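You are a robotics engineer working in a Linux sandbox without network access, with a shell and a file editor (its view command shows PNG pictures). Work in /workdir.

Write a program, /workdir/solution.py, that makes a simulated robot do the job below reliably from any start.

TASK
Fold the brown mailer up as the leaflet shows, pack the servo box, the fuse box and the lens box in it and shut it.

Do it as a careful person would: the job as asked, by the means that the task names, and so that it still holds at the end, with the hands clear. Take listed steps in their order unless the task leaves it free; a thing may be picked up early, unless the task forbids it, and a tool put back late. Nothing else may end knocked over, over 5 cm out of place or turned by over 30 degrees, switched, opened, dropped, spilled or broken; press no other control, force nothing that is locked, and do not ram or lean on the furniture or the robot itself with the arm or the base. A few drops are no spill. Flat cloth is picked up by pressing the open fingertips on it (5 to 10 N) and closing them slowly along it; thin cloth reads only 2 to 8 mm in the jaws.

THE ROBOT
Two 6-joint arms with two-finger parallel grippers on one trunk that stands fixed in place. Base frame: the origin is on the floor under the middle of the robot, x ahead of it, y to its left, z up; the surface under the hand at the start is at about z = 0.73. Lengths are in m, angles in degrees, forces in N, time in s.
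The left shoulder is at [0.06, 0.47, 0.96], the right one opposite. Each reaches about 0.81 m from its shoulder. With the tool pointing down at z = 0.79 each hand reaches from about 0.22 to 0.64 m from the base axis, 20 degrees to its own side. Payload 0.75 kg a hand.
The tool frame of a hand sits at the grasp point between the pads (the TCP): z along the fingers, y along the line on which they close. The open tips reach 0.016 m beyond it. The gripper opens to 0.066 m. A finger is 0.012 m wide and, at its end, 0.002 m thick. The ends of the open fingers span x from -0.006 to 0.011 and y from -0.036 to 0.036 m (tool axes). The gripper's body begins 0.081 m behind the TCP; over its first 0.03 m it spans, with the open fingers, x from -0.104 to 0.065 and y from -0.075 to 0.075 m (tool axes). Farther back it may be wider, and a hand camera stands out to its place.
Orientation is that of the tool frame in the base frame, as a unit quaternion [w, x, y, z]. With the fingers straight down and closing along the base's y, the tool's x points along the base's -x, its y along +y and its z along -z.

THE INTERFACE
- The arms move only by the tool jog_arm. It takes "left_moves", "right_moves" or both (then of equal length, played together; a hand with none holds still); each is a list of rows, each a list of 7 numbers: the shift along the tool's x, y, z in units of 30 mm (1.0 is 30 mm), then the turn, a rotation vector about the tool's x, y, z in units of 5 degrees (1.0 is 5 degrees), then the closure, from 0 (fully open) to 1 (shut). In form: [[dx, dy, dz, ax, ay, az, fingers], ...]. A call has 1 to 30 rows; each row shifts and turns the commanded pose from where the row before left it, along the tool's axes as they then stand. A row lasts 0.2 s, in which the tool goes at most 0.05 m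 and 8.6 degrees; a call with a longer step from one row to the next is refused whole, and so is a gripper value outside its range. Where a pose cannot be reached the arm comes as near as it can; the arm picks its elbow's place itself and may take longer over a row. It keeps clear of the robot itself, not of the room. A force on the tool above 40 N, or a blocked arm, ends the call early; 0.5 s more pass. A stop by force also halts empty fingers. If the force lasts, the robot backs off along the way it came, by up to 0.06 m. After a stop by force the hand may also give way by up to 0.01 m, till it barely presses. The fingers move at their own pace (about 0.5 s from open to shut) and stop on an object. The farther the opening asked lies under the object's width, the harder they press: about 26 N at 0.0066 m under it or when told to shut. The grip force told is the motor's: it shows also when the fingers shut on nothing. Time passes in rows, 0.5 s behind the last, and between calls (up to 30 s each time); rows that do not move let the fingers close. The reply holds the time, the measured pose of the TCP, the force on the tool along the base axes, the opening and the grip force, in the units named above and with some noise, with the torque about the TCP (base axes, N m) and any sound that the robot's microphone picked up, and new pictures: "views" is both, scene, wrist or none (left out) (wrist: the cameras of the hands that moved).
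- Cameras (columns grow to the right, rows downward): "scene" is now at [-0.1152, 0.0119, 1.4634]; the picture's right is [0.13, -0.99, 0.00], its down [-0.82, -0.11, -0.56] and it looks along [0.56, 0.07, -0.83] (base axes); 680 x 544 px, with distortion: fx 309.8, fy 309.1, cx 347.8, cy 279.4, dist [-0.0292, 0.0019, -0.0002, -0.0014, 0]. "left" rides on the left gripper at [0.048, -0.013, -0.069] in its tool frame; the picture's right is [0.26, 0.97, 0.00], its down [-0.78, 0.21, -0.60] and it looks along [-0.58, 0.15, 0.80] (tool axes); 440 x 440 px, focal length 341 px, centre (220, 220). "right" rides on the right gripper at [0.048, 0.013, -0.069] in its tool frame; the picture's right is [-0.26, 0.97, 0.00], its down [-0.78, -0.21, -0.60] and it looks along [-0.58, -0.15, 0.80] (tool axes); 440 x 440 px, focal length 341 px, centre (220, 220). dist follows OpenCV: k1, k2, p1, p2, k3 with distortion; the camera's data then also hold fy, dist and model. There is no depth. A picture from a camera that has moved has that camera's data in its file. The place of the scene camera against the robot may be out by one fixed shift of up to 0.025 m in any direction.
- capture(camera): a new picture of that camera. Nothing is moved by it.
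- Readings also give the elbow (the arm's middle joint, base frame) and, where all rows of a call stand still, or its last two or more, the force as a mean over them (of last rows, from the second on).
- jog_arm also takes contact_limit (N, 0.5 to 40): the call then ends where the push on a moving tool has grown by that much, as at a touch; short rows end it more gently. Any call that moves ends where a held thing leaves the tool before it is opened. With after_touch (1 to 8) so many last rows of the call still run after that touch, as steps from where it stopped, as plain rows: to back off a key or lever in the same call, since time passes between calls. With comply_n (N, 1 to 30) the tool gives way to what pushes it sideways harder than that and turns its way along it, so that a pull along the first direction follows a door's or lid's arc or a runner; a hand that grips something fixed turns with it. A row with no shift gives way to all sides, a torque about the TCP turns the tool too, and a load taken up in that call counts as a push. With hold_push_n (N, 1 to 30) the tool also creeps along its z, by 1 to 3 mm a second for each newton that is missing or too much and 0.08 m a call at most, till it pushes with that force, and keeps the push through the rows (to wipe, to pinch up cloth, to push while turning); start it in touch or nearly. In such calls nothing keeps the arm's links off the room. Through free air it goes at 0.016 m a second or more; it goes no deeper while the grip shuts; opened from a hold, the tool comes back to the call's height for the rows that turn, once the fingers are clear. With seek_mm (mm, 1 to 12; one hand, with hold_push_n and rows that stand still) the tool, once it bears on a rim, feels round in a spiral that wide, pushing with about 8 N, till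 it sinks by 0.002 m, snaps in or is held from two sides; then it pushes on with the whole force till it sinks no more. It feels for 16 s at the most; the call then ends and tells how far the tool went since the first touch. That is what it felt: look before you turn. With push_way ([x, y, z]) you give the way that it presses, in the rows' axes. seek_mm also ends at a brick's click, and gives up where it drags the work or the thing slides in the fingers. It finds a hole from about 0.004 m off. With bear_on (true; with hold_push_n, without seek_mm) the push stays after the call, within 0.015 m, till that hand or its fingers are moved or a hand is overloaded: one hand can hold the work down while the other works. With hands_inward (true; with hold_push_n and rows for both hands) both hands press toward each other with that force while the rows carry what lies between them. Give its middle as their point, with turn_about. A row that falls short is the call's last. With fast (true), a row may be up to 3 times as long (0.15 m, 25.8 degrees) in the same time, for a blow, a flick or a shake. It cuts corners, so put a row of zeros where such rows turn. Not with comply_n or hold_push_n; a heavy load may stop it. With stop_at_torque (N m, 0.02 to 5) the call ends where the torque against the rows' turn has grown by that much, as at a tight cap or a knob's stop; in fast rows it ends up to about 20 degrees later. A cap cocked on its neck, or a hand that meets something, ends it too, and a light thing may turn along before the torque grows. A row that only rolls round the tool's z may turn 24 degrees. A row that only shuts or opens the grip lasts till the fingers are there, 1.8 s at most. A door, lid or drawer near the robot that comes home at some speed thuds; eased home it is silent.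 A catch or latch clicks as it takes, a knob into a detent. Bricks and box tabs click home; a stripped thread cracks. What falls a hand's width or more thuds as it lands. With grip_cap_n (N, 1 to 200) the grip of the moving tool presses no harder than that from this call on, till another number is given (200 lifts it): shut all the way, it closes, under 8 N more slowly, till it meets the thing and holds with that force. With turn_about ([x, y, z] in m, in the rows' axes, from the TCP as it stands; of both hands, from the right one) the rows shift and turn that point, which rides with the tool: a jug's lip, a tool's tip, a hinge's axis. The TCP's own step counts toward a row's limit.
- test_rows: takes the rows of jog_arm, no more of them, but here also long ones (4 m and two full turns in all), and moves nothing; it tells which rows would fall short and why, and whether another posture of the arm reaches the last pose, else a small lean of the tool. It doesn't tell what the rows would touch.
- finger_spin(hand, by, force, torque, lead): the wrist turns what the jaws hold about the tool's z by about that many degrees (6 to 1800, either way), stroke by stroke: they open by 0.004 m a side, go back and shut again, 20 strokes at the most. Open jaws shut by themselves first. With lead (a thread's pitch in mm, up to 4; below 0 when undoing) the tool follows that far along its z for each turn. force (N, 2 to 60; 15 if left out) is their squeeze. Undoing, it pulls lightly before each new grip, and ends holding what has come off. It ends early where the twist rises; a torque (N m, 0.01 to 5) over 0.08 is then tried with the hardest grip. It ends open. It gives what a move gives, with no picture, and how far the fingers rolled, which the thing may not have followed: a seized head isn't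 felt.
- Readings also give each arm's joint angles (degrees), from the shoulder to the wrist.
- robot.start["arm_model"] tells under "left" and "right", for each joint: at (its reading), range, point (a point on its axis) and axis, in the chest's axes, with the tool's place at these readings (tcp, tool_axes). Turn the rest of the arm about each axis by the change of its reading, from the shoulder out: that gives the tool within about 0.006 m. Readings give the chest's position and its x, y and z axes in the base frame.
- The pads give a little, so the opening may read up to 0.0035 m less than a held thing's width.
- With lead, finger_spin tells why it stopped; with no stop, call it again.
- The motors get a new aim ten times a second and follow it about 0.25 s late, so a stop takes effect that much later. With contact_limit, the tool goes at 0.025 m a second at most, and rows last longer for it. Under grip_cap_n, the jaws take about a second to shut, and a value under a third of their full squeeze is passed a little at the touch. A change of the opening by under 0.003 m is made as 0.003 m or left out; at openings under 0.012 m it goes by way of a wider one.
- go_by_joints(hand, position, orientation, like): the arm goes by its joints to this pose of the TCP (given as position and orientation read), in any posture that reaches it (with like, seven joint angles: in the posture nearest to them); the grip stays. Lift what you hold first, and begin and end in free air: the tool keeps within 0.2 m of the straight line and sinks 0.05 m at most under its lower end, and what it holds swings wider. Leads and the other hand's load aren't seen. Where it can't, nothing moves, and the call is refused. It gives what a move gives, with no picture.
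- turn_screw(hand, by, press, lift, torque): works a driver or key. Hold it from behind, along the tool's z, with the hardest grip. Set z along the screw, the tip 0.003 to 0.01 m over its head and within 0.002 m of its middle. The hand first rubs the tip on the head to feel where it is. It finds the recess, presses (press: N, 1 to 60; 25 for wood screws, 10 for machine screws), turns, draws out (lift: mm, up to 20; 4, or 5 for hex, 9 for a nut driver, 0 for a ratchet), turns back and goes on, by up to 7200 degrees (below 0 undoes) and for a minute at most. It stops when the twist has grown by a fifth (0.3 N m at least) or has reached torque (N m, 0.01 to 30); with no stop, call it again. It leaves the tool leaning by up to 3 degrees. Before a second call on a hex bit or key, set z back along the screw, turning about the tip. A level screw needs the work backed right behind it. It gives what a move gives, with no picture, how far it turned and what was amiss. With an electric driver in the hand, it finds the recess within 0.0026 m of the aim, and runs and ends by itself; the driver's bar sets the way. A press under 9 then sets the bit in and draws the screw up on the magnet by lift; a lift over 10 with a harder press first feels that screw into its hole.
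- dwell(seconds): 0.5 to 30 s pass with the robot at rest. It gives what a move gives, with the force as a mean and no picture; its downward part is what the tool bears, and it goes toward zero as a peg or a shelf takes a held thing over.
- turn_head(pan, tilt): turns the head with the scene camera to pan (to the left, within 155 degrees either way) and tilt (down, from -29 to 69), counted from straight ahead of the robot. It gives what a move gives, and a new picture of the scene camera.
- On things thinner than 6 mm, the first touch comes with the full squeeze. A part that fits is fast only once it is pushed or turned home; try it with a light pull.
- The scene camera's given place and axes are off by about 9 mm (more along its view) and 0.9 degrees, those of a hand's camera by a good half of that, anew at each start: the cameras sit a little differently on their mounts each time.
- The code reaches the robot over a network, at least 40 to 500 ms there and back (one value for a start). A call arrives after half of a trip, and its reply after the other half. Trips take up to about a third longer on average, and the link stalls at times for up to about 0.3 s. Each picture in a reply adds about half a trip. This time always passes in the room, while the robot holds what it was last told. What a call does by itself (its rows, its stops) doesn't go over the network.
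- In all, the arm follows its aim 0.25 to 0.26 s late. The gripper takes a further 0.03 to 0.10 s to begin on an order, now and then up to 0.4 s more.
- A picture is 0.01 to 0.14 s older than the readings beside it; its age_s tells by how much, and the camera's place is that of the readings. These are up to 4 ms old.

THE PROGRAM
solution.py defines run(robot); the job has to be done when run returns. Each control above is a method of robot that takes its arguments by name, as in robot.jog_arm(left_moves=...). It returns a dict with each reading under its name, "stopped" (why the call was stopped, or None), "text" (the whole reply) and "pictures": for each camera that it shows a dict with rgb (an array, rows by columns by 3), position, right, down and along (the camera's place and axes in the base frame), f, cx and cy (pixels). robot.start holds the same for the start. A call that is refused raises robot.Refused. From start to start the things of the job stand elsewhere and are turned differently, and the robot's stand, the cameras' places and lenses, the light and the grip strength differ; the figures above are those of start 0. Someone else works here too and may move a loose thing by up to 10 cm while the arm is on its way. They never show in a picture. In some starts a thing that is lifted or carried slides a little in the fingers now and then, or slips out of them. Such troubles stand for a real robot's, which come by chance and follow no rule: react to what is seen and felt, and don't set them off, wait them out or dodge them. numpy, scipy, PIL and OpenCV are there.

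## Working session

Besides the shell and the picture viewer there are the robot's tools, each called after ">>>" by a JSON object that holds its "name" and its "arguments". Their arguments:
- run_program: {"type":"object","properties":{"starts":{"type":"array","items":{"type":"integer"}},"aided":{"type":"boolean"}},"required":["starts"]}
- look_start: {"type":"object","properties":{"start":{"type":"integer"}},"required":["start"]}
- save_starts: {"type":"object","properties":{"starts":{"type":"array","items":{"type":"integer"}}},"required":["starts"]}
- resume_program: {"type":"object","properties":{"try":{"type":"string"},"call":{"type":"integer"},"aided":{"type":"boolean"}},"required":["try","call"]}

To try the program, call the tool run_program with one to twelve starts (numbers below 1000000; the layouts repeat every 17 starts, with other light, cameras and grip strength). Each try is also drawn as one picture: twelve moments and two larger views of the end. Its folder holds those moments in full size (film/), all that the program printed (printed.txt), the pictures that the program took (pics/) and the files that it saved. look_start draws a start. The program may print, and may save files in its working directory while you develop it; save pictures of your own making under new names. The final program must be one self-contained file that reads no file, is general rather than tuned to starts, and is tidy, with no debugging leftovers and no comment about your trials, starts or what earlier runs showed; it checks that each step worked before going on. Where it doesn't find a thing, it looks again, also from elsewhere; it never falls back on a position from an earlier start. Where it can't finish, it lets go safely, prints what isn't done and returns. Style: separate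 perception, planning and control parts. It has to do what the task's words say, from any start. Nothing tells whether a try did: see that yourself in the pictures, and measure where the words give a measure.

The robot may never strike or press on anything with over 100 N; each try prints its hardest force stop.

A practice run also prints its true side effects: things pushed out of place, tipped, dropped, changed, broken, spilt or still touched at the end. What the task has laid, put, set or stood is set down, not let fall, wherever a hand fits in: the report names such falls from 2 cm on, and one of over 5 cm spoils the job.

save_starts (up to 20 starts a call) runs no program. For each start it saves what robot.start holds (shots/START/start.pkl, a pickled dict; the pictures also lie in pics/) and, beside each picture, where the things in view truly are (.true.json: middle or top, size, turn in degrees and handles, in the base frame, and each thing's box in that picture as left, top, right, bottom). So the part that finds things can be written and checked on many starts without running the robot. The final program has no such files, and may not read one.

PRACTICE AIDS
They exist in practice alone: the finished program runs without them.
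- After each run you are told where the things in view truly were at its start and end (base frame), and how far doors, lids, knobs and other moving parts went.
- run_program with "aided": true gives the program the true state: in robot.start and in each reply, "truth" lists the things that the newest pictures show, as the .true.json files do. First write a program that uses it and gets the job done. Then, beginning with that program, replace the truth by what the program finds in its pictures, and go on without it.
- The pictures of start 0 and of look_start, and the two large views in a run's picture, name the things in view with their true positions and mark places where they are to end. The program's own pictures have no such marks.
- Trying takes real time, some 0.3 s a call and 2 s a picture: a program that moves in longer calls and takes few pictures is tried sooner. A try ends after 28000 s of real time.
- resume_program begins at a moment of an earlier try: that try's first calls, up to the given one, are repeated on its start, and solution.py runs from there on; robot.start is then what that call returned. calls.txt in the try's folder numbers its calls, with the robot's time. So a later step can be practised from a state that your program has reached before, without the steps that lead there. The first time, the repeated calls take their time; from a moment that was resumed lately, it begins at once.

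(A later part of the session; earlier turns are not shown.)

```bash
cd /workdir; cat dev/hook.py dev/x0.py dev/x3.py
```

```text
import pickle, base64, zlib, time as _time
np.set_printoptions(precision=1, suppress=True, linewidth=200)
LOG = open('log.txt', 'w')
_print = print
def print(*a):
    LOG.write(' '.join(str(x) for x in a) + '\n'); LOG.flush()
def fmt(v, n=0): return ','.join(f'{x:.{n}f}' for x in v)
TRUE_NAME = {'front': 'front wall', 'back': 'back wall', 'lid': 'lid', 'tuck': 'tuck flap'}
for _s in SIDE:
    TRUE_NAME.update({_s + ' front ear': _s + ' front ear', _s + ' back ear': _s + ' back ear', _s + ' wing': _s + ' lid wing',
                      _s + ' outer': _s + ' outer wall', _s + ' top': _s + ' wall top', _s + ' inner': _s + ' inner wall'})
def short(n): return ''.join(w[0] for w in n.split())
class Dev:
    calls = 0; truth = {}; seen = set(); log = []; verbose = True; finger = {}; tag = ''
def absorb(r):
    Dev.seen = set()
    for t in r.get('truth', []):
        n = t['name'].replace('brown mailer ', ''); Dev.truth[n] = t; Dev.seen.add(n)
def true_folds(seen=False): return {n: Dev.truth[t]['now'] for n, t in TRUE_NAME.items() if t in Dev.truth and (not seen or t in Dev.seen)}
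def true_text():
    m = Dev.truth.get('brown mailer')
    if not m: return ''
    return f"M{fmt(1000*vec(*m['centre']))},{m['yaw']+90:.0f},t{m['tilt']:.0f} " + ' '.join(f"{short(n)}={a:.0f}" for n, a in true_folds(True).items() if abs(a) > 0.9)
_call = Rig.call
def call(self, name, **kw):
    r = _call(self, name, **kw); Dev.calls += 1; absorb(r)
    hands = [h for h in SIDE if h + '_moves' in kw]
    Dev.log.append(dict(n=Dev.calls, name=name, reply={k: v for k, v in r.items() if k not in ('truth',)}, truth=dict(Dev.truth), seen=set(Dev.seen), x=self.belief.x.copy(), cov=self.belief.cov.copy() if name == 'capture' else None,
                        arms={h: (self.arms[h].joints.copy(), self.arms[h].slack.copy(), self.arms[h].push.copy()) for h in hands}, tag=Dev.tag))
    extra = [l[:110] for l in r['text'].split('\n') if not l.startswith(('time', 'left_', 'right_', 'chest', 'head pan', 'left joints allow', 'right joints allow')) and 'stops so far' not in l]
    if name == 'capture': extra = [kw['camera']]
    out = f"#{Dev.calls} {Dev.tag}"
    for h in hands:
        out += f" {h[0]}:{fmt(1000*self.belief.axes.T@(self.tip(h,Dev.finger.get(h,0))-self.belief.origin))} e{fmt(1000*self.lag(h))} F{fmt(r[h+'_contact_force'])} w{1000*self.opening(h):.1f}/{r[h+'_finger_force']:.0f}"
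    if Dev.verbose or (extra and name != 'capture'): print(out, true_text(), *extra)
    return r
Rig.call = call
def cheat(rig, pose=True):
    b = rig.belief
    for n, a in true_folds().items(): b.reset(FOLD[n], np.radians(a), 1e-4)
    if pose:
        m = Dev.truth['brown mailer']; src = [vec(0, 0)]; dst = [vec(*m['centre'][:2])]
        fr = panel_frames(np.zeros(3), np.eye(3), {n: b.x[k] for n, k in FOLD.items()})
        piv = {'front': (-56.5, 0), 'back': (56.5, 0), 'left outer': (0, 93), 'right outer': (0, -93)}
        for n, p in piv.items():
            if TRUE_NAME[n] in Dev.seen: src.append(vec(*p) * MM); dst.append(vec(*Dev.truth[TRUE_NAME[n]]['pivot'][:2]))
        src, dst = np.array(src), np.array(dst); a, c = src - src.mean(0), dst - dst.mean(0); y0 = np.radians(m['yaw'] + 90)
        yaw = np.arctan2((a[:, 0] * c[:, 1] - a[:, 1] * c[:, 0]).sum() + 0.004 * np.sin(y0), (a * c).sum() + 0.004 * np.cos(y0))
        return vec(*(dst.mean(0) - turn(Z, yaw)[:2, :2] @ src.mean(0)), yaw)
def sync(rig):
    rig.belief.reset(POSE, cheat(rig), (0.5 * MM, 0.5 * MM, 0.005))
def checkpoint(rig, name, extra=None):
    arms = {h: dict(a.__dict__, goal=tuple(a.goal), command=tuple(a.command)) for h, a in rig.arms.items()}
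    pickle.dump(dict(calls=Dev.calls, truth=Dev.truth, x=rig.belief.x, cov=rig.belief.cov, arms=arms, extra=extra), open(f'state_{name}.pkl', 'wb'))
    print(f'== {name} at call {Dev.calls}', true_text())
def begin(robot):
    rig = Rig(robot); extra = None
    if STATE:
        s = pickle.loads(zlib.decompress(base64.b64decode(STATE)))
        Dev.calls, Dev.truth, rig.belief.x, rig.belief.cov, extra = s['calls'], s['truth'], s['x'], s['cov'], s['extra']
        for h, a in s['arms'].items(): rig.arms[h].__dict__.update(a, goal=Pose(*a['goal']), command=Pose(*a['command']))
    absorb(robot.start)
    return rig, extra
def run(robot):
    rig, extra = begin(robot)
    try: main(rig, extra)
    except Exception:
        import traceback; print(traceback.format_exc()); _print('FAILED')
    pickle.dump(Dev.log, open('log.pkl', 'wb'))
_move = Rig.move
def move(self, paths, *a, **kw):
    if self.belief.spread(POSE)[0] < 0.02:
        fr = self.belief.frames(); up = [n for n in PANELS if fr[n][0][2, 2] < 0.95]; low = {}
        fine = subdivide({h: [self.goal(h)] + list(p) for h, p in paths.items()}, 0.02, 10)
        for h, path in fine.items():
            o = OTHER[h]; tree = cKDTree(body_cloud(fine[o][-1] if o in fine else self.goal(o)))
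            for p in path:
                B = body_cloud(p); g = {short(n): panel_gap(fr, n, B) for n in up}
                g['table'] = B[:, 2].min() - TABLE; g['hand'] = tree.query(B[::3], distance_upper_bound=0.03)[0].min()
                g['plate'] = np.hypot(np.maximum(B[:, 0] - 0.18, 0), np.maximum(B[:, 2] - 0.83, 0)).min()
                for k, v in g.items(): low[h[0] + ':' + k] = min(low.get(h[0] + ':' + k, 1), v)
        bad = [f'{k}={1000*v:.0f}' for k, v in low.items() if v < 0.006]
        if bad: print('   near', *bad)
    return _move(self, paths, *a, **kw)
Rig.move = move
def look_pose(hand, target, distance, axes, grip=0.0):
    s = SIDE[hand]
    return Pose(target - axes @ (vec(0.048, -s * 0.013, -0.069) + distance * vec(-0.58, s * 0.15, 0.80)), axes, grip)
def home(hand): return Pose(vec(0.33, SIDE[hand] * 0.30, 0.96), DOWN, 0.0)
def calibrate(rig):
    for h in SIDE: rig.jump(h, home(h))
    v = rig.view('scene'); b = rig.belief
    p, s = match_blank(b, v, np.radians(np.arange(-180, 180, 3)))
    b.reset(POSE, p, (0.05, 0.05, 0.3)); b, n = fit_blank(b, v)
    t = cheat(rig); H = np.eye(55)[:3]; K = b.cov @ H.T @ np.linalg.inv(H @ b.cov @ H.T + np.diag([0.0004, 0.0004, 0.004]) ** 2)
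    b.x += K @ (t - b.x[:3]); b.cov = b.cov - K @ H @ b.cov; rig.belief = b
    for h, s in SIDE.items():
        for lean, pitch, spin, aim, dist in ((15, 20, 0, (120, 30), 0.3), (35, 0, -20, (130, 60), 0.2), (5, 0, 40, (40, 70), 0.26), (0, 0, 90, (60, 40), 0.3), (5, -15, 150, (30, 100), 0.24), (0, -20, 100, (140, 90), 0.18)):
            rig.go(h, look_pose(h, rig.belief.point(aim[0], s * aim[1], 0), dist, attitude(h, lean, pitch, spin)), hold=1)
            v = rig.view(h); b = rig.belief
            p, sc = match_blank(b, v, b.x[2] + np.radians(np.arange(-12, 13, 3)))
            b2, n = fit_blank(b, v, p if b.spread(ZEROS[h]).max() > 0.015 else None)
            if n > 60: rig.belief = b2
        rig.go(h, home(h))
def T(t): Dev.tag = t
def look(rig): rig.view('scene'); sync(rig)
def ready(rig, hand, axes, grip):
    return Pose(rig.belief.point(-10, SIDE[hand] * 230, 190), axes, grip)
def above(pose, back=0.06): return shifted(pose, -back * pose.axes[:, 2] + Z * 0.02)
def approach(rig, hand, pose, back=0.06, direct=False):
    pose = shifted(pose, Z * max(0, TABLE + 0.004 - finger_cloud(pose)[:, 2].min()))
    rig.go(hand, *([] if direct else rig.swing(hand, ready(rig, hand, pose.axes, pose.grip))), above(pose, back), pose)
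def retire(rig, hand, back=0.06, far=True):
    rig.arms[hand].push = np.zeros(3); pose = rig.goal(hand)
    rig.go(hand, shifted(pose, Z * 0.008), above(pose, back), *([ready(rig, hand, pose.axes, pose.grip)] if far else []))
def anchor(rig, hand, u, v, lean, pitch, spin, force=12):
    b = rig.belief; T('anchor'); Dev.finger[hand] = 0
    approach(rig, hand, at_tip(b.point(u, SIDE[hand] * v, 12), b.axes @ attitude(hand, lean, pitch, spin)))
    rig.shift(hand, -Z * 8 * MM, step=0.004); rig.press([hand], force); sync(rig)
def slide(rig, ends):
    rig.move({h: [p] for h, p in ends.items()}, step=0.008)
    for _ in range(2):
        rig.move({h: [shifted(rig.goal(h), (ends[h].position - rig.pose(h).position) * (1, 1, 0))] for h in ends}, step=0.004)
def drag(rig, x, y, yaw=0):
    b = rig.belief; T('drag')
    for h, s in SIDE.items(): approach(rig, h, at_tip(b.point(86, s * 70, 12), attitude(h, 30, 5, 0)))
    rig.move({h: [shifted(rig.goal(h), -Z * 8 * MM)] for h in SIDE}, step=0.004); rig.press(list(SIDE), 4)
    start = b.x[:3].copy(); end = vec(x, y, np.radians(yaw)); ends = {}
    for h, s in SIDE.items():
        at = lambda p: vec(*p[:2], 0) + turn(Z, p[2]) @ vec(86, s * 70, 0) * MM
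        ends[h] = shifted(rig.goal(h), at(end) - at(start))
    slide(rig, ends)
    for h in SIDE: rig.arms[h].push = np.zeros(3)
    rig.move({h: [shifted(rig.pose(h), Z * 0.01), above(rig.goal(h)), ready(rig, h, rig.goal(h).axes, 1.0)] for h in SIDE})
    look(rig)
def swung(pose, pivot, axis, angle):
    R = rot(axis, angle); return Pose(pivot + R @ (pose.position - pivot), R @ pose.axes, pose.grip)
def hinge_axes(out, flip, roll, tilt):
    y = out * flip
    return rot(np.cross(out, Z), roll) @ rot(y, tilt) @ np.array([np.cross(y, -Z), y, -Z]).T
def nip(rig, hand, panel, spot, flip, tilt, rolls, force=15, cap=6, gap=4, direct=False, stay=False, cap2=6):
    b = rig.belief; out = b.axes @ PANELS[panel].outward; arm = rig.arms[hand]
    Dev.finger[hand] = -flip; T('nip')
    inner = b.point(*spot, 3.3 + 5.75 * abs(np.sin(np.radians(tilt)))) - (66 - gap) * MM * out
    def pose(roll, width=FULL_OPENING, grip=None):
        p = at_tip(inner + Z * 2.5 * MM * np.sin(np.radians(roll)), hinge_axes(out, flip, roll, tilt), 1 - width / FULL_OPENING, -flip)
        return p if grip is None else p._replace(grip=grip)
    approach(rig, hand, shifted(pose(-2.7), Z * 8 * MM), direct=direct)
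    rig.go(hand, shifted(pose(-2.7), -rig.lag(hand) * (1, 1, 0)), step=0.004)
    for k, roll in enumerate(rolls):
        rig.press([hand], force, -flip); T('shut')
        if k == 0: rig.go(hand, pose(-2.7, (66 - gap - 3) * MM), hold=1, grip_cap_n=200)
        rig.grip(hand, 1.0, hold=3, grip_cap_n=cap)
        for to in (4, roll / 2, roll, roll - 22):
            w = rig.opening(hand); arm.pusher = TIP - Y * flip * w / 2
            if to == roll - 22: arm.push = arm.push * 0.7
            T(f'roll{to:.0f}'); rig.go(hand, pose(to, w, 1.0), step_angle=3.5, grip_cap_n=cap if to == roll - 22 else cap2)
        arm.push = -Z * 4
        T('open'); rig.go(hand, pose(to), *([pose(-2.7)] if k + 1 < len(rolls) or stay else []), step_angle=4, grip_cap_n=200)
def path(rig, hand, poses, tags=None, **kw):
    for k, p in enumerate(poses):
        if tags: T(tags[k])
        rig.go(hand, *p, **kw)
def wide_anchor(rig, hand, force=20, lean=32):
    b = rig.belief; s = SIDE[hand]; T('wide'); Dev.finger[hand] = 0
    approach(rig, hand, at_tip(b.point(0, s * 153, 14), b.axes @ attitude(hand, lean, 0, -90), 0.0))
    rig.shift(hand, -Z * 8 * MM, step=0.004); rig.press([hand], force); sync(rig)
def raise_back(rig, top=102):
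    b = rig.belief; T('under'); Dev.finger['right'] = -1
    axes = b.axes @ attitude('right', 52, 0, 0); along = axes[:, 2]
    approach(rig, 'right', at_tip(b.point(184, -145, 4.5), axes, 0.0, -1))
    def hold(a, grip):
        y = np.cross(along, b.axes @ rot(-Y, a) @ X); y *= -1 / np.linalg.norm(y)
        w = np.degrees(np.arctan(np.tan(np.radians(36)) * np.cos(np.radians(a))))
        return at_tip(b.point(184, -110, 1.5, 'right wing', {'back': a, 'right wing': w}), np.array([np.cross(y, along), y, along]).T, grip, -1)
    rig.go('right', at_tip(b.point(184, -112, 4.5), axes, 0.0, -1), hold(0, 0.0), step=0.006)
    T('pinch'); rig.go('right', *[hold(0, g) for g in np.linspace(0.1, 0.9, 9)])
    rig.go('right', hold(0, 1.0), hold=3, grip_cap_n=14)
    for angles in (np.linspace(8, top, 12), np.linspace(top - 10, top - 42, 4)):
        T(f'back{angles[-1]:.0f}'); rig.go('right', *[hold(a, 1.0) for a in angles], step=0.012)
    T('off'); rig.grip('right', 0.6, grip_cap_n=200); rig.shift('right', -0.05 * along); look(rig)
def push(rig, hand, hinge, top, spot, att, panel=None, gap=0.012, direct=False, stay=False, folds=None, moment=0.0, grip=1.0, finger=0, wait=0):
    """att: function angle -> (lean, pitch, spin)"""
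    b = rig.belief; rest = b.fold(hinge); Dev.finger[hand] = finger; T('push'); arm = rig.arms[hand]
    def pose(a): return pushing_pose(b, hinge, a, spot, b.axes @ attitude(hand, *att(a)), grip, finger, panel, folds)
    def normal(a): return b.frames({**(folds or {}), hinge: a})[panel or hinge][0][:, 2]
    radius = abs((vec(*spot, 0) * MM - PANELS[hinge].hinge) @ PANELS[hinge].outward)
    approach(rig, hand, shifted(pose(rest), -gap * normal(rest)), direct=direct)
    angles = np.linspace(rest, top, 2 + int((top - rest) / 7))
    for part in (angles[:len(angles) // 2], angles[len(angles) // 2:]):
        arm.push = normal(part[-1]) * moment / radius
        T(f'push{part[-1]:.0f}'); rig.go(hand, *[pose(a) for a in part], step=0.012 * min(1, radius / 0.1))
    for k in range(int(np.ceil(wait / 30))): rig.call('dwell', seconds=wait / np.ceil(wait / 30))
    arm.push = np.zeros(3); end = max(rest, 0.55 * top - 15)
    T('back'); rig.go(hand, *[pose(a) for a in np.linspace(top, end, 6)], shifted(pose(end), -gap * normal(end)), step=0.015)
    if not stay: retire(rig, hand)
    look(rig)
def tow(rig, hand, x, y, yaw=0):
    b = rig.belief; T('tow'); rig.press([hand], 9); start = rig.pose(hand)
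    R = rot(Z, yaw) @ b.axes.T; way = vec(x, y, TABLE) - b.origin; goal = rig.goal(hand)
    end = Pose(vec(x, y, TABLE) + R @ (start.position - b.origin), R @ goal.axes, goal.grip); end.position[2] = goal.position[2]
    rig.arms[hand].push = rig.arms[hand].push + 2.7 * way / np.linalg.norm(way)
    slide(rig, {hand: end})
    rig.arms[hand].push = -Z * 9; rig.go(hand, end); rig.press([hand], 20); look(rig)
def curl(rig, hand, v, tilt):
    b = rig.belief; a0 = b.fold('front'); arm = rig.arms[hand]; inward = b.axes @ X
    axes = hinge_axes(-inward, 1, 0, tilt); lift = Z * 5.75 * MM * abs(np.sin(np.radians(tilt)))
    Dev.finger[hand] = 1; h0 = 59 * np.sin(np.radians(a0)) - 4
    def pose(a, back=0):
        h = np.interp(a, (55, 90), (h0, 21)); grip = np.interp(a, (a0, 80), (0, 0.67))
        if a < 84: point = b.point(-115.7, v, 0, 'front', {'front': a}) - Z * h * MM + inward * 0.1 * h * MM
        else: point = b.point(-115.7 + h, v, 0, 'front', {'front': a})
        return shifted(at_tip(point, axes, grip, 1), lift - back * MM * inward)
    T('touch'); arm.push = np.zeros(3); rig.go(hand, pose(a0, 4), grip_cap_n=200)
    arm.pusher = TIP + Y * 0.02; arm.push = 3 * inward; rig.go(hand, pose(a0), hold=1)
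    for part in ((a0 + 5, a0 + 10, a0 + 15), (50, 57, 64), (72, 80, 90), (97, 104, 111), (118, 125, 132, 139)):
        arm.push = 4 * inward if part[-1] <= 90 else b.frames({'front': part[-1]})['front'][0][:, 2] * 0.2 / 0.04
        T(f'over{part[-1]:.0f}'); rig.go(hand, *[pose(a) for a in part], step=0.005)
    rig.call('dwell', seconds=10); arm.push = np.zeros(3)
    T('off'); rig.go(hand, *[pose(a) for a in (125, 110, 95, 80)], pose(80, 10), step=0.008)
def ears(rig, hand, top=150):
    s = SIDE[hand]
    push(rig, hand, hand + ' back ear', top, (82, s * 125), lambda a: vec(43, -10, 75) + vec(9, -4, -13) * min(1, a / 138), moment=0.07, wait=10)
    push(rig, hand, hand + ' front ear', top, (-90, s * 125), lambda a: (35, 5, 70), moment=0.07, wait=10)
def wall_pose(b, hand, t, i0):
    s = SIDE[hand]
    keys = np.array([(0, i0, 44, 0, 90, 0, 0), (45, 48, 30, -8, 125, 0, 0), (80, 70, 12, -20, 172, 0, 4), (90, 80, 6, -24, 180, 55, 8), (90, 100, 3, -24, 180, 58, 8), (90, 135, 0, -24, 180, 46, 8), (90, 160, 0, -24, 180, 28, 8)], float)
    al, be, lean, pitch, spin, w, u = [np.interp(t, range(len(keys)), c) for c in keys.T]
    top = np.interp(be, (i0, 120, 160), (0, 15, 45)); f = {hand + ' outer': al, hand + ' top': top}
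    return pushing_pose(b, hand + ' inner', be - top, (u, s * 196), b.axes @ attitude(hand, lean, pitch, spin), 1 - w / 66, s, folds=f), {**f, hand + ' inner': be - top}
def side_wall(rig, hand, upright=None, stop=6):
    b = rig.belief; s = SIDE[hand]; i0 = b.fold(hand + ' inner'); Dev.finger[hand] = s; arm = rig.arms[hand]
    pose = lambda t: wall_pose(b, hand, t, i0)[0]
    first = pose(0); first = shifted(first, Z * max(0, TABLE + 0.004 - finger_cloud(first)[:, 2].min()))
    T('wall'); approach(rig, hand, shifted(first, b.axes @ Y * s * 0.025))
    for t in np.arange(0.5, stop + 0.01, 0.5):
        T(f'wall{t}'); rig.go(hand, *[pose(x) for x in (t - 0.375, t - 0.25, t - 0.125, t)], step=0.008)
        if t == 3 and upright: T('upright'); upright()
def ear_hold_pose(b, hand, share, lean=55, spin=90, over=10, skew=0):
    s = SIDE[hand]; axes = b.axes @ attitude(hand, lean, 0, spin) @ rot(vec(0.956, 0, 0.292), -s * skew)
    folds = {w: b.fold(w) + share * (92 - b.fold(w)) for w in ('front', 'back')}
    f, k = (b.point(sign * 103.3, s * 133, 1.5, f'{hand} {w} ear', folds) for sign, w in ((-1, 'front'), (1, 'back')))
    width = min(FULL_OPENING, abs((k - f) @ axes[:, 1]) - 14 * MM)
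    flank = TIP + vec(np.sign(spin) * (5.75 + 0.3 * over), 0, -over) * MM
    return Pose((f + k) / 2 - axes @ flank, axes, 1 - width / FULL_OPENING), flank
def hold_ears(rig, hand, force=12):
    b = rig.belief.copy(); T('ears'); Dev.finger[hand] = 0; arm = rig.arms[hand]
    first, arm.pusher = ear_hold_pose(b, hand, 0)
    approach(rig, hand, shifted(first, Z * 0.012)); rig.go(hand, shifted(first, -rig.lag(hand) * (1, 1, 0)), step=0.004)
    arm.push = -Z * 6; rig.go(hand, first, hold=1)
    rig.go(hand, *[ear_hold_pose(b, hand, x)[0] for x in np.arange(0.1, 0.61, 0.1)], step=0.002)
    arm.push = -Z * force; rig.go(hand, rig.goal(hand), hold=1); look(rig)
    return [ear_hold_pose(b, hand, x)[0] for x in np.arange(0.7, 1.01, 0.1)]
def true_box(name):
    t = Dev.truth[name + ' box']; return vec(*t['centre'][:2], TABLE), t['yaw']
def pick(rig, hand, name, across, tilt, spin_near):
    c, yaw = true_box(name); s = SIDE[hand]; T('pick'); Dev.finger[hand] = 0
    yaw = yaw + (90 if across == 'long' else 0)
    yaw = -s * spin_near + wrap(yaw + s * spin_near, 180)
    axes = rot(Z, yaw) @ DOWN @ rot(Y, tilt)
    pose = at_tip(c + Z * 0.007, axes, 0.0)
    rig.go(hand, *rig.swing(hand, shifted(pose, Z * 0.10)), shifted(pose, Z * 0.03)); rig.go(hand, shifted(pose, -rig.lag(hand) * (1, 1, 0)), step=0.01)
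    rig.grip(hand, 1.0, hold=3, grip_cap_n=15); rig.shift(hand, Z * 0.03, step=0.015)
def put(rig, hand, pose, high, width):
    T('put'); rig.go(hand, shifted(rig.goal(hand), Z * (TABLE + high - rig.tip(hand)[2])))
    top = shifted(pose, Z * (TABLE + high - (pose.position + pose.axes @ TIP)[2])); rig.go(hand, *rig.swing(hand, top))
    rig.go(hand, pose, step=0.012); rig.grip(hand, 1 - (width + 8) / 66, grip_cap_n=200); rig.go(hand, top._replace(grip=rig.goal(hand).grip))
def nip_top(rig, hand, roll=42, force=15):
    b = rig.belief; s = SIDE[hand]; out = b.axes @ Y * s; arm = rig.arms[hand]; flip = s
    Dev.finger[hand] = -flip; T('nip')
    inner = b.point(0, s * 152.5, 3.3)
    def pose(roll, width=FULL_OPENING, grip=None):
        p = at_tip(inner + Z * 2.5 * MM * np.sin(np.radians(roll)), hinge_axes(out, flip, roll, 0), 1 - width / FULL_OPENING, -flip)
        return p if grip is None else p._replace(grip=grip)
    approach(rig, hand, shifted(pose(-2.7), Z * 8 * MM))
    for attempt in range(5):
        T('land'); rig.go(hand, shifted(pose(-2.7), -rig.lag(hand) * (1, 1, 0)), step=0.004)
        rig.press([hand], force, -flip); T('shut')
        rig.grip(hand, 1.0, hold=3, grip_cap_n=6); w = rig.opening(hand)
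        if w > 62.6 * MM: break
        arm.push = -Z * 4; T('again'); rig.grip(hand, 0.0, grip_cap_n=200)
        here = rig.tip(hand, -flip); inner = inner + out * ((here - inner) @ out + (2 * MM if w < 52 * MM else w - 63.8 * MM))
        arm.push = np.zeros(3); rig.go(hand, shifted(rig.goal(hand), Z * 8 * MM), shifted(pose(-2.7), Z * 8 * MM), step=0.006)
    for to in (4, roll / 2, roll, roll - 22):
        w = rig.opening(hand); arm.pusher = TIP - Y * flip * w / 2
        if to == roll - 22: arm.push = arm.push * 0.7
        T(f'roll{to:.0f}'); rig.go(hand, pose(to, w, 1.0), step_angle=3.5, grip_cap_n=6)
    arm.push = -Z * 4
    T('open'); rig.go(hand, pose(to), step_angle=4, grip_cap_n=200)
def main(rig, extra):
    up = hold_ears(rig, 'left'); retire(rig, 'right'); Dev.verbose = False
    look(rig); pick(rig, 'right', 'servo', 'short', 0, 0); put(rig, 'right', at_tip(vec(0.54, -0.2, TABLE + 0.006), rig.goal('right').axes), 0.04, 36)
    rig.shift('right', Z * 0.1); look(rig); b = rig.belief; h = 'right'
    def upright():
        Dev.verbose = True; checkpoint(rig, 'H', [tuple(p) for p in up])
        rig.go('left', *up, step=0.002, hold=4); rig.view('scene')
    side_wall(rig, 'right', upright); checkpoint(rig, 'S1'); sync(rig)
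    def pose(lean, z=30): return at_tip(b.point(10, -89.7, z), rot(b.axes @ X, lean) @ b.axes @ attitude(h, 0, -24, 180), 1.0)
    T('pinch'); rig.go(h, pose(0)._replace(grip=0.75)); rig.go(h, pose(0), hold=10); checkpoint(rig, 'S2')
    T('light'); rig.go(h, pose(0), hold=6, grip_cap_n=4); rig.go(h, pose(5), hold=3)
    T('hard'); rig.go(h, pose(5), hold=4, grip_cap_n=14)
    T('roll'); rig.go(h, pose(-5), step_angle=1.5, hold=3)
    for f in (14, 28): T('down'); rig.arms[h].push = -Z * f; rig.go(h, pose(0, 28), hold=5)
    rig.arms[h].push = -Z * 0
    checkpoint(rig, 'S3'); rig.view('left')
```

```bash
cd /workdir; cat src/c_belief.py; ls runs | tail -15; cat dev/lib.py dev/opt.py dev/mont.py
```

```text
# ----------------------------------------------------------------------------
# Perception
# ----------------------------------------------------------------------------

class View:
    """A picture with the readings that belong to it."""

    def __init__(self, name, reply):
        picture = reply["pictures"][name]
        self.name, self.rgb = name, np.ascontiguousarray(picture["rgb"])
        self.focal = vec(picture["f"], picture.get("fy", picture["f"]))
        self.centre = vec(picture["cx"], picture["cy"])
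        self.dist = picture.get("dist", np.zeros(5))
        self.position = vec(*picture["position"])
        self.axes = Rotation.from_matrix(np.array([picture[k] for k in ("right", "down", "along")]).T).as_matrix()
        self.joints = {hand: read_joints(reply, hand) for hand in SIDE}
        self.opening = {hand: reply[hand + "_gripper_width"] for hand in SIDE}
        if name in SIDE:
            position, axes = read_pose(reply, name)
            self.position, self.axes = axes.T @ (self.position - position), axes.T @ self.axes
        self.smooth = cv2.GaussianBlur(self.rgb.astype(np.float32), (0, 0), 0.8)


class Camera:
    """A view's camera at an estimated pose."""

    def __init__(self, view, position, axes):
        self.view, self.position, self.axes = view, position, axes

    def depth(self, points):
        return (points - self.position) @ self.axes[:, 2]

    def project(self, points):
        local = (points - self.position) @ self.axes
        p = local[..., :2] / np.maximum(local[..., 2:], 0.005)
        k1, k2, p1, p2 = self.view.dist[:4]
        if k1:
            p = np.clip(p, -2, 2)
            x, y, r2 = p[..., 0], p[..., 1], (p * p).sum(-1)
            p = p * (1 + k1 * r2 + k2 * r2 * r2)[..., None] + np.stack(
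                [2 * p1 * x * y + p2 * (r2 + 2 * x * x), p1 * (r2 + 2 * y * y) + 2 * p2 * x * y], -1)
        return p * self.view.focal + self.view.centre

    def gradient(self, points, normals):
        """How many pixels along `normals` the points' pictures move for each metre that they move."""
        here = self.project(points)
        return np.stack([((self.project(points + 1e-5 * d) - here) * normals).sum(-1) / 1e-5 for d in (X, Y, Z)], -1)


POSE = slice(0, 3)
FOLD = {name: 3 + k for k, name in enumerate(HINGES)}
ZEROS = {"left": slice(19, 25), "right": slice(25, 31)}
MOUNT = {"left": slice(31, 37), "right": slice(37, 43), "scene": slice(43, 49)}
JITTER = slice(49, 55)


class Belief:
    """Gaussian estimate of the mailer's pose and folds, the joints' zero errors and the cameras' mounts.

    The last six entries hold the pose error of the one picture that is being fitted.
    """

    def __init__(self):
        self.x = np.zeros(JITTER.stop)
        spread = np.full(JITTER.stop, 1e-4)
        spread[POSE] = 0.3, 0.3, 1.0
        for hand in SIDE:
            spread[ZEROS[hand]] = np.radians([1.2, 0.7, 0.7, 3.5, 2.0, 3.0])
            spread[MOUNT[hand]] = [4 * MM] * 3 + [0.007] * 3
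        spread[MOUNT["scene"]] = [15 * MM] * 3 + [0.012] * 3
        self.cov = np.diag(spread ** 2)

    def copy(self):
        other = Belief()
        other.x, other.cov = self.x.copy(), self.cov.copy()
        return other

    def reset(self, index, value, spread):
        self.x[index] = value
        self.cov[index, :] = 0
        self.cov[:, index] = 0
        self.loosen(index, spread)

    def loosen(self, index, spread):
        extra = np.zeros(len(self.x))
        extra[index] = np.square(spread)
        self.cov += np.diag(extra)

    def spread(self, index):
        return np.sqrt(np.diag(self.cov)[index])

    @property
    def origin(self):
        return vec(self.x[0], self.x[1], TABLE)

    @property
    def axes(self):
        return turn(Z, self.x[2])

    def fold(self, name):
        return np.degrees(self.x[FOLD[name]])

    def frames(self, folds=None):
        angles = {name: self.x[k] for name, k in FOLD.items()}
        angles.update({name: np.radians(angle) for name, angle in (folds or {}).items()})
        return panel_frames(self.origin, self.axes, angles)

    def point(self, u, v, z, panel="floor", folds=None):
        """Where a point of a panel is, given in flat coordinates (mm); `folds` overrides angles."""
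        rotation, shift = self.frames(folds)[panel]
        return rotation @ vec(u, v, z) * MM + shift

    def arm(self, hand, joints):
        return chain(hand, joints + self.x[ZEROS[hand]])

    def camera(self, view):
        mount, jitter = self.x[MOUNT[view.name]], self.x[JITTER]
        position, axes = view.position + mount[:3], from_rotvec(mount[3:]) @ view.axes
        if view.name in SIDE:
            tool, tool_axes = self.arm(view.name, view.joints[view.name])[:2]
            position, axes = tool + tool_axes @ position, tool_axes @ axes
        return Camera(view, position + jitter[:3], from_rotvec(jitter[3:]) @ axes)

    def jacobian(self, view, panels, points, gradients):
        """Change of measurements with the state, given their gradients in the places of panel points."""
        rows = np.zeros((len(points), len(self.x)))

        def swing(pivot, axis):
            return (np.cross(axis, points - pivot) * gradients).sum(1)

        rows[:, :2], rows[:, 2] = gradients[:, :2], swing(self.origin, Z)
        frames = self.frames()
        for name, column in FOLD.items():
            moved = np.isin(panels, [p for p in PANELS if name in lineage(p)])
            rotation, shift = frames[name]
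            rows[:, column] = moved * swing(rotation @ PANELS[name].hinge + shift, rotation @ PANELS[name].axis)
        eye, carrier = self.camera(view).position, np.eye(3)
        if view.name in SIDE:
            _, carrier, pivots, directions = self.arm(view.name, view.joints[view.name])
            rows[:, ZEROS[view.name]] = -np.stack([swing(*joint) for joint in zip(pivots, directions)], 1)
        for columns, axes in ((MOUNT[view.name], carrier), (JITTER, np.eye(3))):
            rows[:, columns] = -np.hstack([gradients @ axes, np.cross(points - eye, gradients) @ axes])
        return rows


def robot_mask(belief, view):
    """The pixels that the hands and forearms may cover."""
    camera, mask = belief.camera(view), np.zeros(view.rgb.shape[:2], np.uint8)
    for hand in SIDE:
        tool, axes, pivots, _ = belief.arm(hand, view.joints[hand])
        parts = both_fingers(FINGER, view.opening[hand])
        solids = [tool + part @ axes.T for part in (parts if hand == view.name else parts + HAND_BODY)]
        if hand != view.name:
            solids.append(np.vstack([pivots[k] + box_corners([-30] * 3, [30] * 3) for k in (2, 3)]))
        for solid in solids:
            between = np.vstack([(solid[:, None] * t + solid * (1 - t)).reshape(-1, 3) for t in (0.2, 0.5, 1)])
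            between = between[camera.depth(between) > 0.015]
            if len(between):
                cv2.fillConvexPoly(mask, cv2.convexHull(camera.project(between).astype(np.int32)), 1)
    dark = view.smooth.max(2) < 75
    near = cv2.dilate(mask, np.ones((41, 41), np.uint8)) > 0
    solid_dark = cv2.morphologyEx((dark & near).astype(np.uint8), cv2.MORPH_OPEN, np.ones((7, 7), np.uint8))
    return cv2.dilate(mask | solid_dark, np.ones((9, 9), np.uint8))


def card_mask(view):
    """The pixels that have the colour of brown card."""
    red, green, blue = np.moveaxis(np.log(view.smooth + 4), 2, 0)
    warmth = red - blue
    return (warmth > 0.24) & (warmth < 0.85) & (red - green > 0.12 * warmth) & (red - green < 0.62 * warmth)


class TableMap:
    """A grid over the table, seen from above; rows run along x and columns along y."""

    def __init__(self, cell):
        self.cell, self.corner = cell, vec(0.05, -0.5)
        rows, columns = np.mgrid[0:int(0.75 / cell), 0:int(1.15 / cell)]
        self.places = self.corner + cell * np.stack([rows, columns], -1)

    def sample(self, camera, image, height):
        points = np.dstack([self.places, np.full(self.places.shape[:2], TABLE + height)])
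        pixels = np.where(camera.depth(points)[..., None] > 0.03, camera.project(points), -9)
        return cv2.remap(image.astype(np.float32), pixels.astype(np.float32), None, cv2.INTER_LINEAR)


def match_blank(belief, view, yaws):
    """Where the flat blank seems to lie in a view: x, y, yaw and the share of it that is matched."""
    grid, half = TableMap(4 * MM), 78
    evidence = np.where(robot_mask(belief, view) | (view.smooth.max(2) < 60), 0, np.where(card_mask(view), 1, -1))
    evidence = np.pad(grid.sample(belief.camera(view), evidence, CARD), half)
    best = (-np.inf,)
    for yaw in yaws:
        shape = np.zeros((2 * half + 1,) * 2, np.uint8)
        for panel in PANELS.values():
            cells = (panel.outline @ turn(Z, yaw).T)[:, 1::-1] / grid.cell + half
            cv2.fillPoly(shape, [np.round(16 * cells).astype(np.int32)], 1, shift=4)
        template = 2 * shape.astype(np.float32) - cv2.dilate(shape, np.ones((13, 13), np.uint8))
        scores = cv2.matchTemplate(evidence, template, cv2.TM_CCORR) / np.abs(template).sum()
        cell = np.unravel_index(np.argmax(scores), scores.shape)
        best = max(best, (scores[cell], *grid.places[cell], yaw))
    return vec(*best[1:]), best[0]


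RIM_PANELS, RIM_POINTS, RIM_NORMALS, RIM_OPEN = rim_samples()


def find_steps(image, mask, pixels, normals, reach):
    """Offsets along the normals at which the image falls most steeply, and which of them are clear."""
    offsets = np.arange(-np.ceil(reach.max()) - 3, np.ceil(reach.max()) + 3.1, 0.5)
    line = pixels[:, None] + offsets[:, None] * normals[:, None]
    where = [line[..., 1], line[..., 0]]
    values = np.where(map_coordinates(mask, where, order=0, cval=1), np.nan, map_coordinates(image, where, order=1))
    fall, offsets = np.nan_to_num(values[:, :-6] - values[:, 6:]), offsets[3:-3]
    score = fall * np.exp(-0.5 * (offsets / reach[:, None]) ** 2) * (np.abs(offsets) < reach[:, None] + 1)
    peak = np.clip(score.argmax(1), 1, len(offsets) - 2)
    before, at, after = (fall[np.arange(len(pixels)), peak + k] for k in (-1, 0, 1))
    fine = np.clip(0.5 * (before - after) / np.minimum(before - 2 * at + after, -1e-6), -1, 1)
    return offsets[peak] + 0.5 * fine, (at > 14) & (before > 0) & (after > 0)


def fit_blank(belief, view, seen_at=None):
    """The belief after fitting the flat blank's outline in a view, and the number of edge points that agree.

    `seen_at` is the pose that the blank seems to have in this view; the fit begins there.
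    """
    prior = belief.copy()
    prior.reset(JITTER, 0, [0.5 * MM] * 3 + [0.002] * 3)
    fit, information = prior.copy(), np.linalg.inv(prior.cov)
    mask, image = robot_mask(prior, view), view.smooth[..., 0] - view.smooth[..., 2]
    panels, flat, outward = RIM_PANELS[RIM_OPEN], RIM_POINTS[RIM_OPEN] + Z * CARD / 2, RIM_NORMALS[RIM_OPEN]
    agreeing = 0
    for reach in (14, 14, 10, 7, 5, 3, 3):
        camera, points = fit.camera(view), fit.origin + flat @ fit.axes.T
        guess, axes = points, fit.axes
        if seen_at is not None:
            axes = turn(Z, seen_at[2])
            guess, seen_at = vec(*seen_at[:2], TABLE) + flat @ axes.T, None
        pixels = camera.project(guess)
        tangents = camera.project(guess + 1e-4 * np.cross(Z, outward) @ axes.T) - pixels
        normals = tangents[:, ::-1] * (-1, 1) / (np.linalg.norm(tangents, axis=1, keepdims=True) + 1e-12)
        normals *= np.sign(((camera.project(guess + 1e-4 * outward @ axes.T) - pixels) * normals).sum(1))[:, None]
        offsets, good = find_steps(image, mask, pixels, normals, np.full(len(pixels), reach))
        good &= camera.depth(guess) > 0.03
        if good.sum() < 25:
            return belief, 0
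        edges, normals = (pixels + offsets[:, None] * normals)[good], normals[good]
        noise, errors = max(0.5, reach / 5), offsets[good]
        for _ in range(3):
            weights = 0.25 / (noise ** 2 + errors ** 2)
            camera, points = fit.camera(view), fit.origin + flat[good] @ fit.axes.T
            errors = ((edges - camera.project(points)) * normals).sum(1)
            rows = fit.jacobian(view, panels[good], points, camera.gradient(points, normals))
            fit.cov = np.linalg.inv(information + rows.T @ (weights[:, None] * rows))
            step = fit.cov @ (rows.T @ (weights * errors) - information @ (fit.x - prior.x))
            fit.x += step
            errors = errors - rows @ step
        agreeing = int((np.abs(errors) < 1.2).sum())
    fit.reset(JITTER, 0, 1e-4)
    return fit, agreeing

036_start4
037_start4
038_start4
039_start4
040_start4
041_start4
042_start4
043_start4
044_start4
045_start4
046_start4
047_start4
048_start4
049_start4
050_start4
import glob,pickle,sys,time,json
def load(extra=()):
    ns={}
    for f in sorted(glob.glob('/workdir/src/[a-y]_*.py'))+list(extra): exec(compile(open(f).read(),f,'exec'),ns)
    return ns
globals().update({k:v for k,v in load().items() if not k.startswith('__')})
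np.set_printoptions(precision=3,suppress=True,linewidth=200)
def solve(hand,pose,near=None):
    s=SIDE[hand]
    if near is None:
        near=np.radians([-s*55,0,90,0,60,0]); q=inverse_kinematics(hand,pose.position,pose.axes,near)
        if q is None: return None
        if q[4]<0: q=q+[0,0,0,np.pi,0,np.pi]; q[4]*=-1
        q[3]=wrap(q[3]); q[5]=wrap(q[5]); return q
    return inverse_kinematics(hand,pose.position,pose.axes,near)
def mk(x=0.385,y=0.0,yaw=0,**f):
    b=Belief(); b.x[:3]=x,y,np.radians(yaw)
    for n,a in f.items():
        for m in HINGES:
            if ''.join(w[0] for w in m.split())==n: b.x[FOLD[m]]=np.radians(a)
    return b
def gaps(b,pose,folds=None,touch=(),other=None,tipfree=0.0):
    fr=b.frames(folds); F=finger_cloud(pose); B=body_cloud(pose); tipp=pose.position+pose.axes@TIP
    Fs=F[(tipp-F)@pose.axes[:,2]>=tipfree-1e-9][::3]; out={}
    for n in PANELS:
        out[n]=panel_gap(fr,n,B if n in touch else np.vstack([B,Fs]))
    out['table']=B[:,2].min()-TABLE
    out['plate']=np.hypot(np.maximum(B[:,0]-0.18,0),np.maximum(B[:,2]-0.83,0)).min()
    if other is not None: out['hand']=cKDTree(np.vstack([body_cloud(other),finger_cloud(other)[::8]])).query(np.vstack([B,F[::8]]),distance_upper_bound=0.06)[0].min()
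    return out
def worst(g,n=3): return ' '.join(f'{k}={1000*v:.0f}' for k,v in sorted(g.items(),key=lambda kv:kv[1])[:n])
import sys; sys.path.insert(0,'/workdir/dev')
from lib import *
def qmargin(hand,pose,ys):
    m=1.0
    for y in ys:
        p=pose._replace(position=pose.position+Y*y); q=solve(hand,p)
        if q is None: return -0.05-0.2*(np.linalg.norm(p.position-0.2*p.axes[:,2]-SHOULDER[hand])-0.6)
        q=np.degrees(q); m=min(m,(q[2]-32)/1000,(q[4]-14)/1000,(160-abs(q[3]))/1000,(168-abs(q[5]))/1000,(120-q[4])/1000,(150-q[2])/1000)
    return m
def search(f,lo,hi,n=250,seed=0,top=3):
    rng=np.random.default_rng(seed); lo,hi=np.array(lo,float),np.array(hi,float)
    P=[lo+(hi-lo)*rng.random(len(lo)) for _ in range(n)]; P=sorted([(f(p),tuple(p)) for p in P],reverse=True)[:top]; out=[]
    for s,p in P:
        p=np.array(p)
        for k in range(160):
            c=np.clip(p+(hi-lo)*rng.normal(size=len(lo))*0.12*0.985**k,lo,hi); t=f(c)
            if t>s: s,p=t,c
        out.append((s,p))
    return out
def anchor(b,states,ys,lo,hi,hand='left',**kw):
    """states: list of (folds, other pose)"""
    pre=[(b.frames(f),None if o is None else cKDTree(np.vstack([body_cloud(o),finger_cloud(o)[::6]]))) for f,o in states]
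    names=[[n for n in PANELS if abs(fr[n][0][2,2]-1)>1e-3] for fr,_ in pre]
    def ev(p,detail=False):
        pose=at_tip(b.point(p[0],p[1],3),attitude(hand,*p[2:])); g={'q':qmargin(hand,pose,ys)}
        if g['q']<0 and not detail: return g['q']-0.01
        B=body_cloud(pose); A=np.vstack([B,finger_cloud(pose)[::5]])
        g['table']=B[:,2].min()-TABLE-0.003; g['plate']=np.hypot(np.maximum(B[:,0]-0.18,0),np.maximum(B[:,2]-0.83,0)).min()
        for (fr,tree),ns in zip(pre,names):
            for n in ns: g[n]=min(g.get(n,1),panel_gap(fr,n,A))
            if tree is not None: g['hand']=min(g.get('hand',1),tree.query(A[::2],distance_upper_bound=0.05)[0].min()-0.005)
        if detail: return worst(g,4)
        v=np.array(list(g.values())); return -np.log(np.exp(-np.minimum(v,0.05)/0.003).sum())*0.003
    for s,p in search(ev,lo,hi,**kw): print('  ',np.round(p),ev(p,True))
def check(b,hand,states,ys,touch):
    for f,p in states:
        q=solve(hand,p); print('  ',{k:round(v) for k,v in f.items()},worst(gaps(b,p,f,touch)),'q',round(1000*qmargin(hand,p,ys)),None if q is None else np.degrees(q[2:]).round())
def swung(pose, pivot, axis, angle):
    R = rot(axis, angle); return Pose(pivot + R @ (pose.position - pivot), R @ pose.axes, pose.grip)
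def hinge_axes(out, flip, roll, tilt):
    y = out * flip
    return rot(np.cross(out, Z), roll) @ rot(y, tilt) @ np.array([np.cross(y, -Z), y, -Z]).T
def show(b,hand,states,touch=(),other=None,ys=(-0.05,0.03),tipfree=0.0):
    for f,p in states:
        qs=[solve(hand,shifted(p,Y*y)) for y in ys]
        print('  ',' '.join(f"{''.join(w[0] for w in k.split())}={v:.0f}" for k,v in f.items()),'|',worst(gaps(b,p,f,touch,other,tipfree)),'|',*[None if q is None else np.degrees(q[2:]).round().astype(int) for q in qs])
import sys
from PIL import Image, ImageDraw
def mont(files,out,cols=3,scale=1.0):
    ims=[Image.open(f).convert('RGB') for f in files]
    ims=[i.resize((int(i.width*scale),int(i.height*scale)),Image.LANCZOS) for i in ims]
    w=max(i.width for i in ims);h=max(i.height for i in ims)
    W=Image.new('RGB',(w*cols,h*((len(ims)+cols-1)//cols)))
    for k,i in enumerate(ims):
        ImageDraw.Draw(i).text((3,3),files[k].split('/')[-1],fill=(255,255,0))
        W.paste(i,((k%cols)*w,(k//cols)*h))
    W.save(out)
if __name__=='__main__':
    mont(sys.argv[4:],sys.argv[1],int(sys.argv[2]),float(sys.argv[3]))
```

```bash
cd /workdir; ls runs/043*; ls runs/043*/film runs/043*/pics; cat runs/043*/log.txt | tail -40 | cut -c1-260; cat runs/043*/printed.txt | tail -30 | cut -c1-400
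```

```text
calls.txt
film
film.png
log.pkl
log.txt
pics
printed.txt
solution.py
state_H.pkl
state_S1.pkl
state_S2.pkl
runs/043_start4/film:
00_359s.png
01_378s.png
02_403s.png
03_403s.png
04_432s.png
05_436s.png
06_446s.png
07_448s.png
08_465s.png
09_465s.png
10_490s.png
11_507s.png

runs/043_start4/pics:
238_scene.json
238_scene.png
244_scene.json
244_scene.png
246_scene.json
246_scene.png
257_scene.json
257_scene.png
277_left.json
277_left.png
#185 ears l:2,71,76 e-2,-1,1 F-3,4,4 w65.6/0 M390,6,732,6,t0 f=60 lfe=94 lbe=89 li=23 rfe=97 rbe=88 ri=20
#186 ears l:6,72,64 e1,-1,1 F-4,4,4 w65.6/0 M390,6,732,6,t0 b=61 lfe=94 lbe=89 li=23 rfe=97 rbe=88 ri=20
#187 ears l:8,72,63 e4,1,0 F5,-2,9 w64.8/0 M390,6,732,6,t0 b=61 lfe=94 lbe=86 li=23 rfe=97 rbe=88 ri=20
#188 ears l:6,71,57 e2,-1,2 F-4,4,12 w30.6/0 M390,6,732,6,t0 f=74 b=76 lfe=91 lbe=92 rfe=97 rbe=88 ri=20
#189 ears l:5,71,56 e2,-1,2 F1,-1,17 w29.6/0 M390,6,732,6,t0 f=74 b=77 lfe=90 lbe=92 rfe=97 rbe=88 ri=20
#190 ears M390,6,732,6,t0 f=74 b=77 lfe=90 lbe=92 rfe=97 rbe=88 ri=20 scene
#191 ears r:-10,-220,175 e0,-0,-1 F1,1,-4 w66.0/0 M390,6,731,6,t0 f=74 b=77 l=-1 lfe=90 lbe=92 li=23 rfe=97 rw=5
#203 put M391,8,731,7,t0 f=75 b=77 lfe=91 lbe=94 li=23 rfe=96 rw=5 scene
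== H at call 203 M391,8,731,7,t0 f=75 b=77 lfe=91 lbe=94 li=23 rfe=96 rw=5
#204 wall r:-2,-257,97 e1,-29,89 F1,1,2 w0.0/25 M391,8,731,7,t0 f=75 b=77 lfe=91 lbe=94 li=23 ri=18
#205 wall r:-0,-228,7 e-0,1,-1 F-6,-2,3 w0.0/25 M391,8,732,7,t0 f=75 b=77 lfe=91 lbe=94 li=23 ri=18
#206 wall0.5 r:2,-192,46 e3,-5,-3 F5,-1,-4 w0.0/24 M391,10,731,7,t0 f=76 b=77 lfe=94 lbe=96 li=23 ro=8 rt=8 ri=37
#207 wall1.0 r:2,-147,83 e3,-3,-3 F-0,-2,-4 w0.0/25 M391,10,732,7,t0 lfe=94 lbe=96 rfe=96 rbe=88 rw=5 ro=35 rt=12 ri=44
#208 wall1.5 r:5,-110,93 e3,-2,-2 F-4,-7,2 w0.0/25 M391,10,731,7,t0 lfe=94 lbe=96 rfe=96 rbe=88 rw=5 ro=65 rt=9 ri=37
#209 wall2.0 r:7,-74,89 e3,-1,1 F-4,-6,3 w0.0/25 M391,10,731,7,t0 lfe=94 lbe=96 rfe=96 rbe=90 rw=5 ro=90 rt=7 ri=34
#210 wall2.5 r:8,-65,85 e2,-0,2 F-1,-4,4 w27.6/0 M391,11,731,7,t0 lfe=94 lbe=96 rfe=101 rbe=103 rw=5 ro=93 rt=11 ri=43
#211 wall3.0 r:9,-54,80 e1,3,2 F-3,-6,4 w54.6/0 M391,11,731,7,t0 lfe=94 lbe=96 rfe=103 rbe=105 rw=5 ro=93 rt=16 ri=54
#212 upright l:6,64,48 e0,-5,4 F-2,-1,19 w10.0/0 M391,11,731,7,t0 b=90 lfe=97 lbe=105 rfe=97 rbe=96 rw=2 ro=91 rt=18 ri=57
#213 wall3.5 r:10,-54,73 e1,1,2 F-4,-8,4 w57.2/0 M391,11,731,7,t0 b=92 lfe=96 lbe=104 rfe=97 rbe=92 rw=-4 ro=90 rt=18 ri=66
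#214 wall4.0 r:10,-53,67 e2,2,2 F-4,-6,5 w57.2/0 M391,11,731,7,t0 b=92 lfe=96 lbe=104 rfe=97 rbe=92 rw=-4 ro=90 rt=18 ri=77
#215 wall4.5 r:11,-54,57 e2,3,3 F-2,-6,5 w51.2/0 M391,11,731,7,t0 b=92 lfe=96 lbe=104 rfe=97 rbe=91 rw=-4 ro=90 rt=18 ri=94
#216 wall5.0 r:11,-58,46 e2,5,3 F-2,-4,5 w45.2/0 M391,11,731,7,t0 b=92 lfe=96 lbe=104 rfe=97 rbe=90 rw=-4 ro=90 rt=18 ri=112
#217 wall5.5 r:8,-63,37 e-0,4,1 F0,-0,4 w36.2/0 M391,11,731,7,t0 b=92 lfe=96 lbe=104 rfe=94 rbe=90 rw=-3 ro=90 rt=18 ri=126
#218 wall6.0 r:8,-68,32 e-1,5,1 F-0,2,4 w27.4/0 M391,11,731,7,t0 b=92 lfe=96 lbe=104 rfe=90 rbe=90 rw=-3 ro=90 rt=18 ri=136
== S1 at call 218 M391,11,731,7,t0 b=92 lfe=96 lbe=104 rfe=90 rbe=90 rw=-3 ro=90 rt=18 ri=136
#219 pinch r:8,-76,32 e-1,4,2 F-8,-9,8 w18.4/12 M391,9,731,7,t0 lfe=94 lbe=102 rfe=90 rbe=90 rw=-3 ro=90 rt=25 ri=135
#220 pinch r:10,-81,32 e1,2,2 F-7,-6,8 w13.0/27 M392,10,731,8,t0 lfe=94 lbe=102 rfe=90 rbe=90 rw=-3 ro=91 rt=38 ri=130
#221 pinch M393,10,731,8,t0 lfe=94 lbe=102 rfe=90 rbe=90 rw=-2 ro=90 rt=57 ri=122
== S2 at call 221 M393,10,731,8,t0 lfe=94 lbe=102 rfe=90 rbe=90 rw=-2 ro=90 rt=57 ri=122
#222 pinch M393,10,731,8,t0 lfe=94 lbe=102 rfe=90 rbe=90 rw=-2 ro=90 rt=57 ri=122 left
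```

```bash
cd /workdir; python3 dev/mont.py /tmp/m.png 2 1.6 runs/043_start4/pics/277_left.png runs/043_start4/film/11_507s.png; ls start0 start0/pics; cat start0/pics/000_scene.true.json 2>/dev/null | head -50; ls shots | head -30
```

```text
start0:
pics

start0/pics:
000_left.json
000_left.png
000_right.json
000_right.png
000_scene.json
000_scene.png
0
1
10
11
12
13
14
15
16
2
3
4
5
6
7
8
9
```

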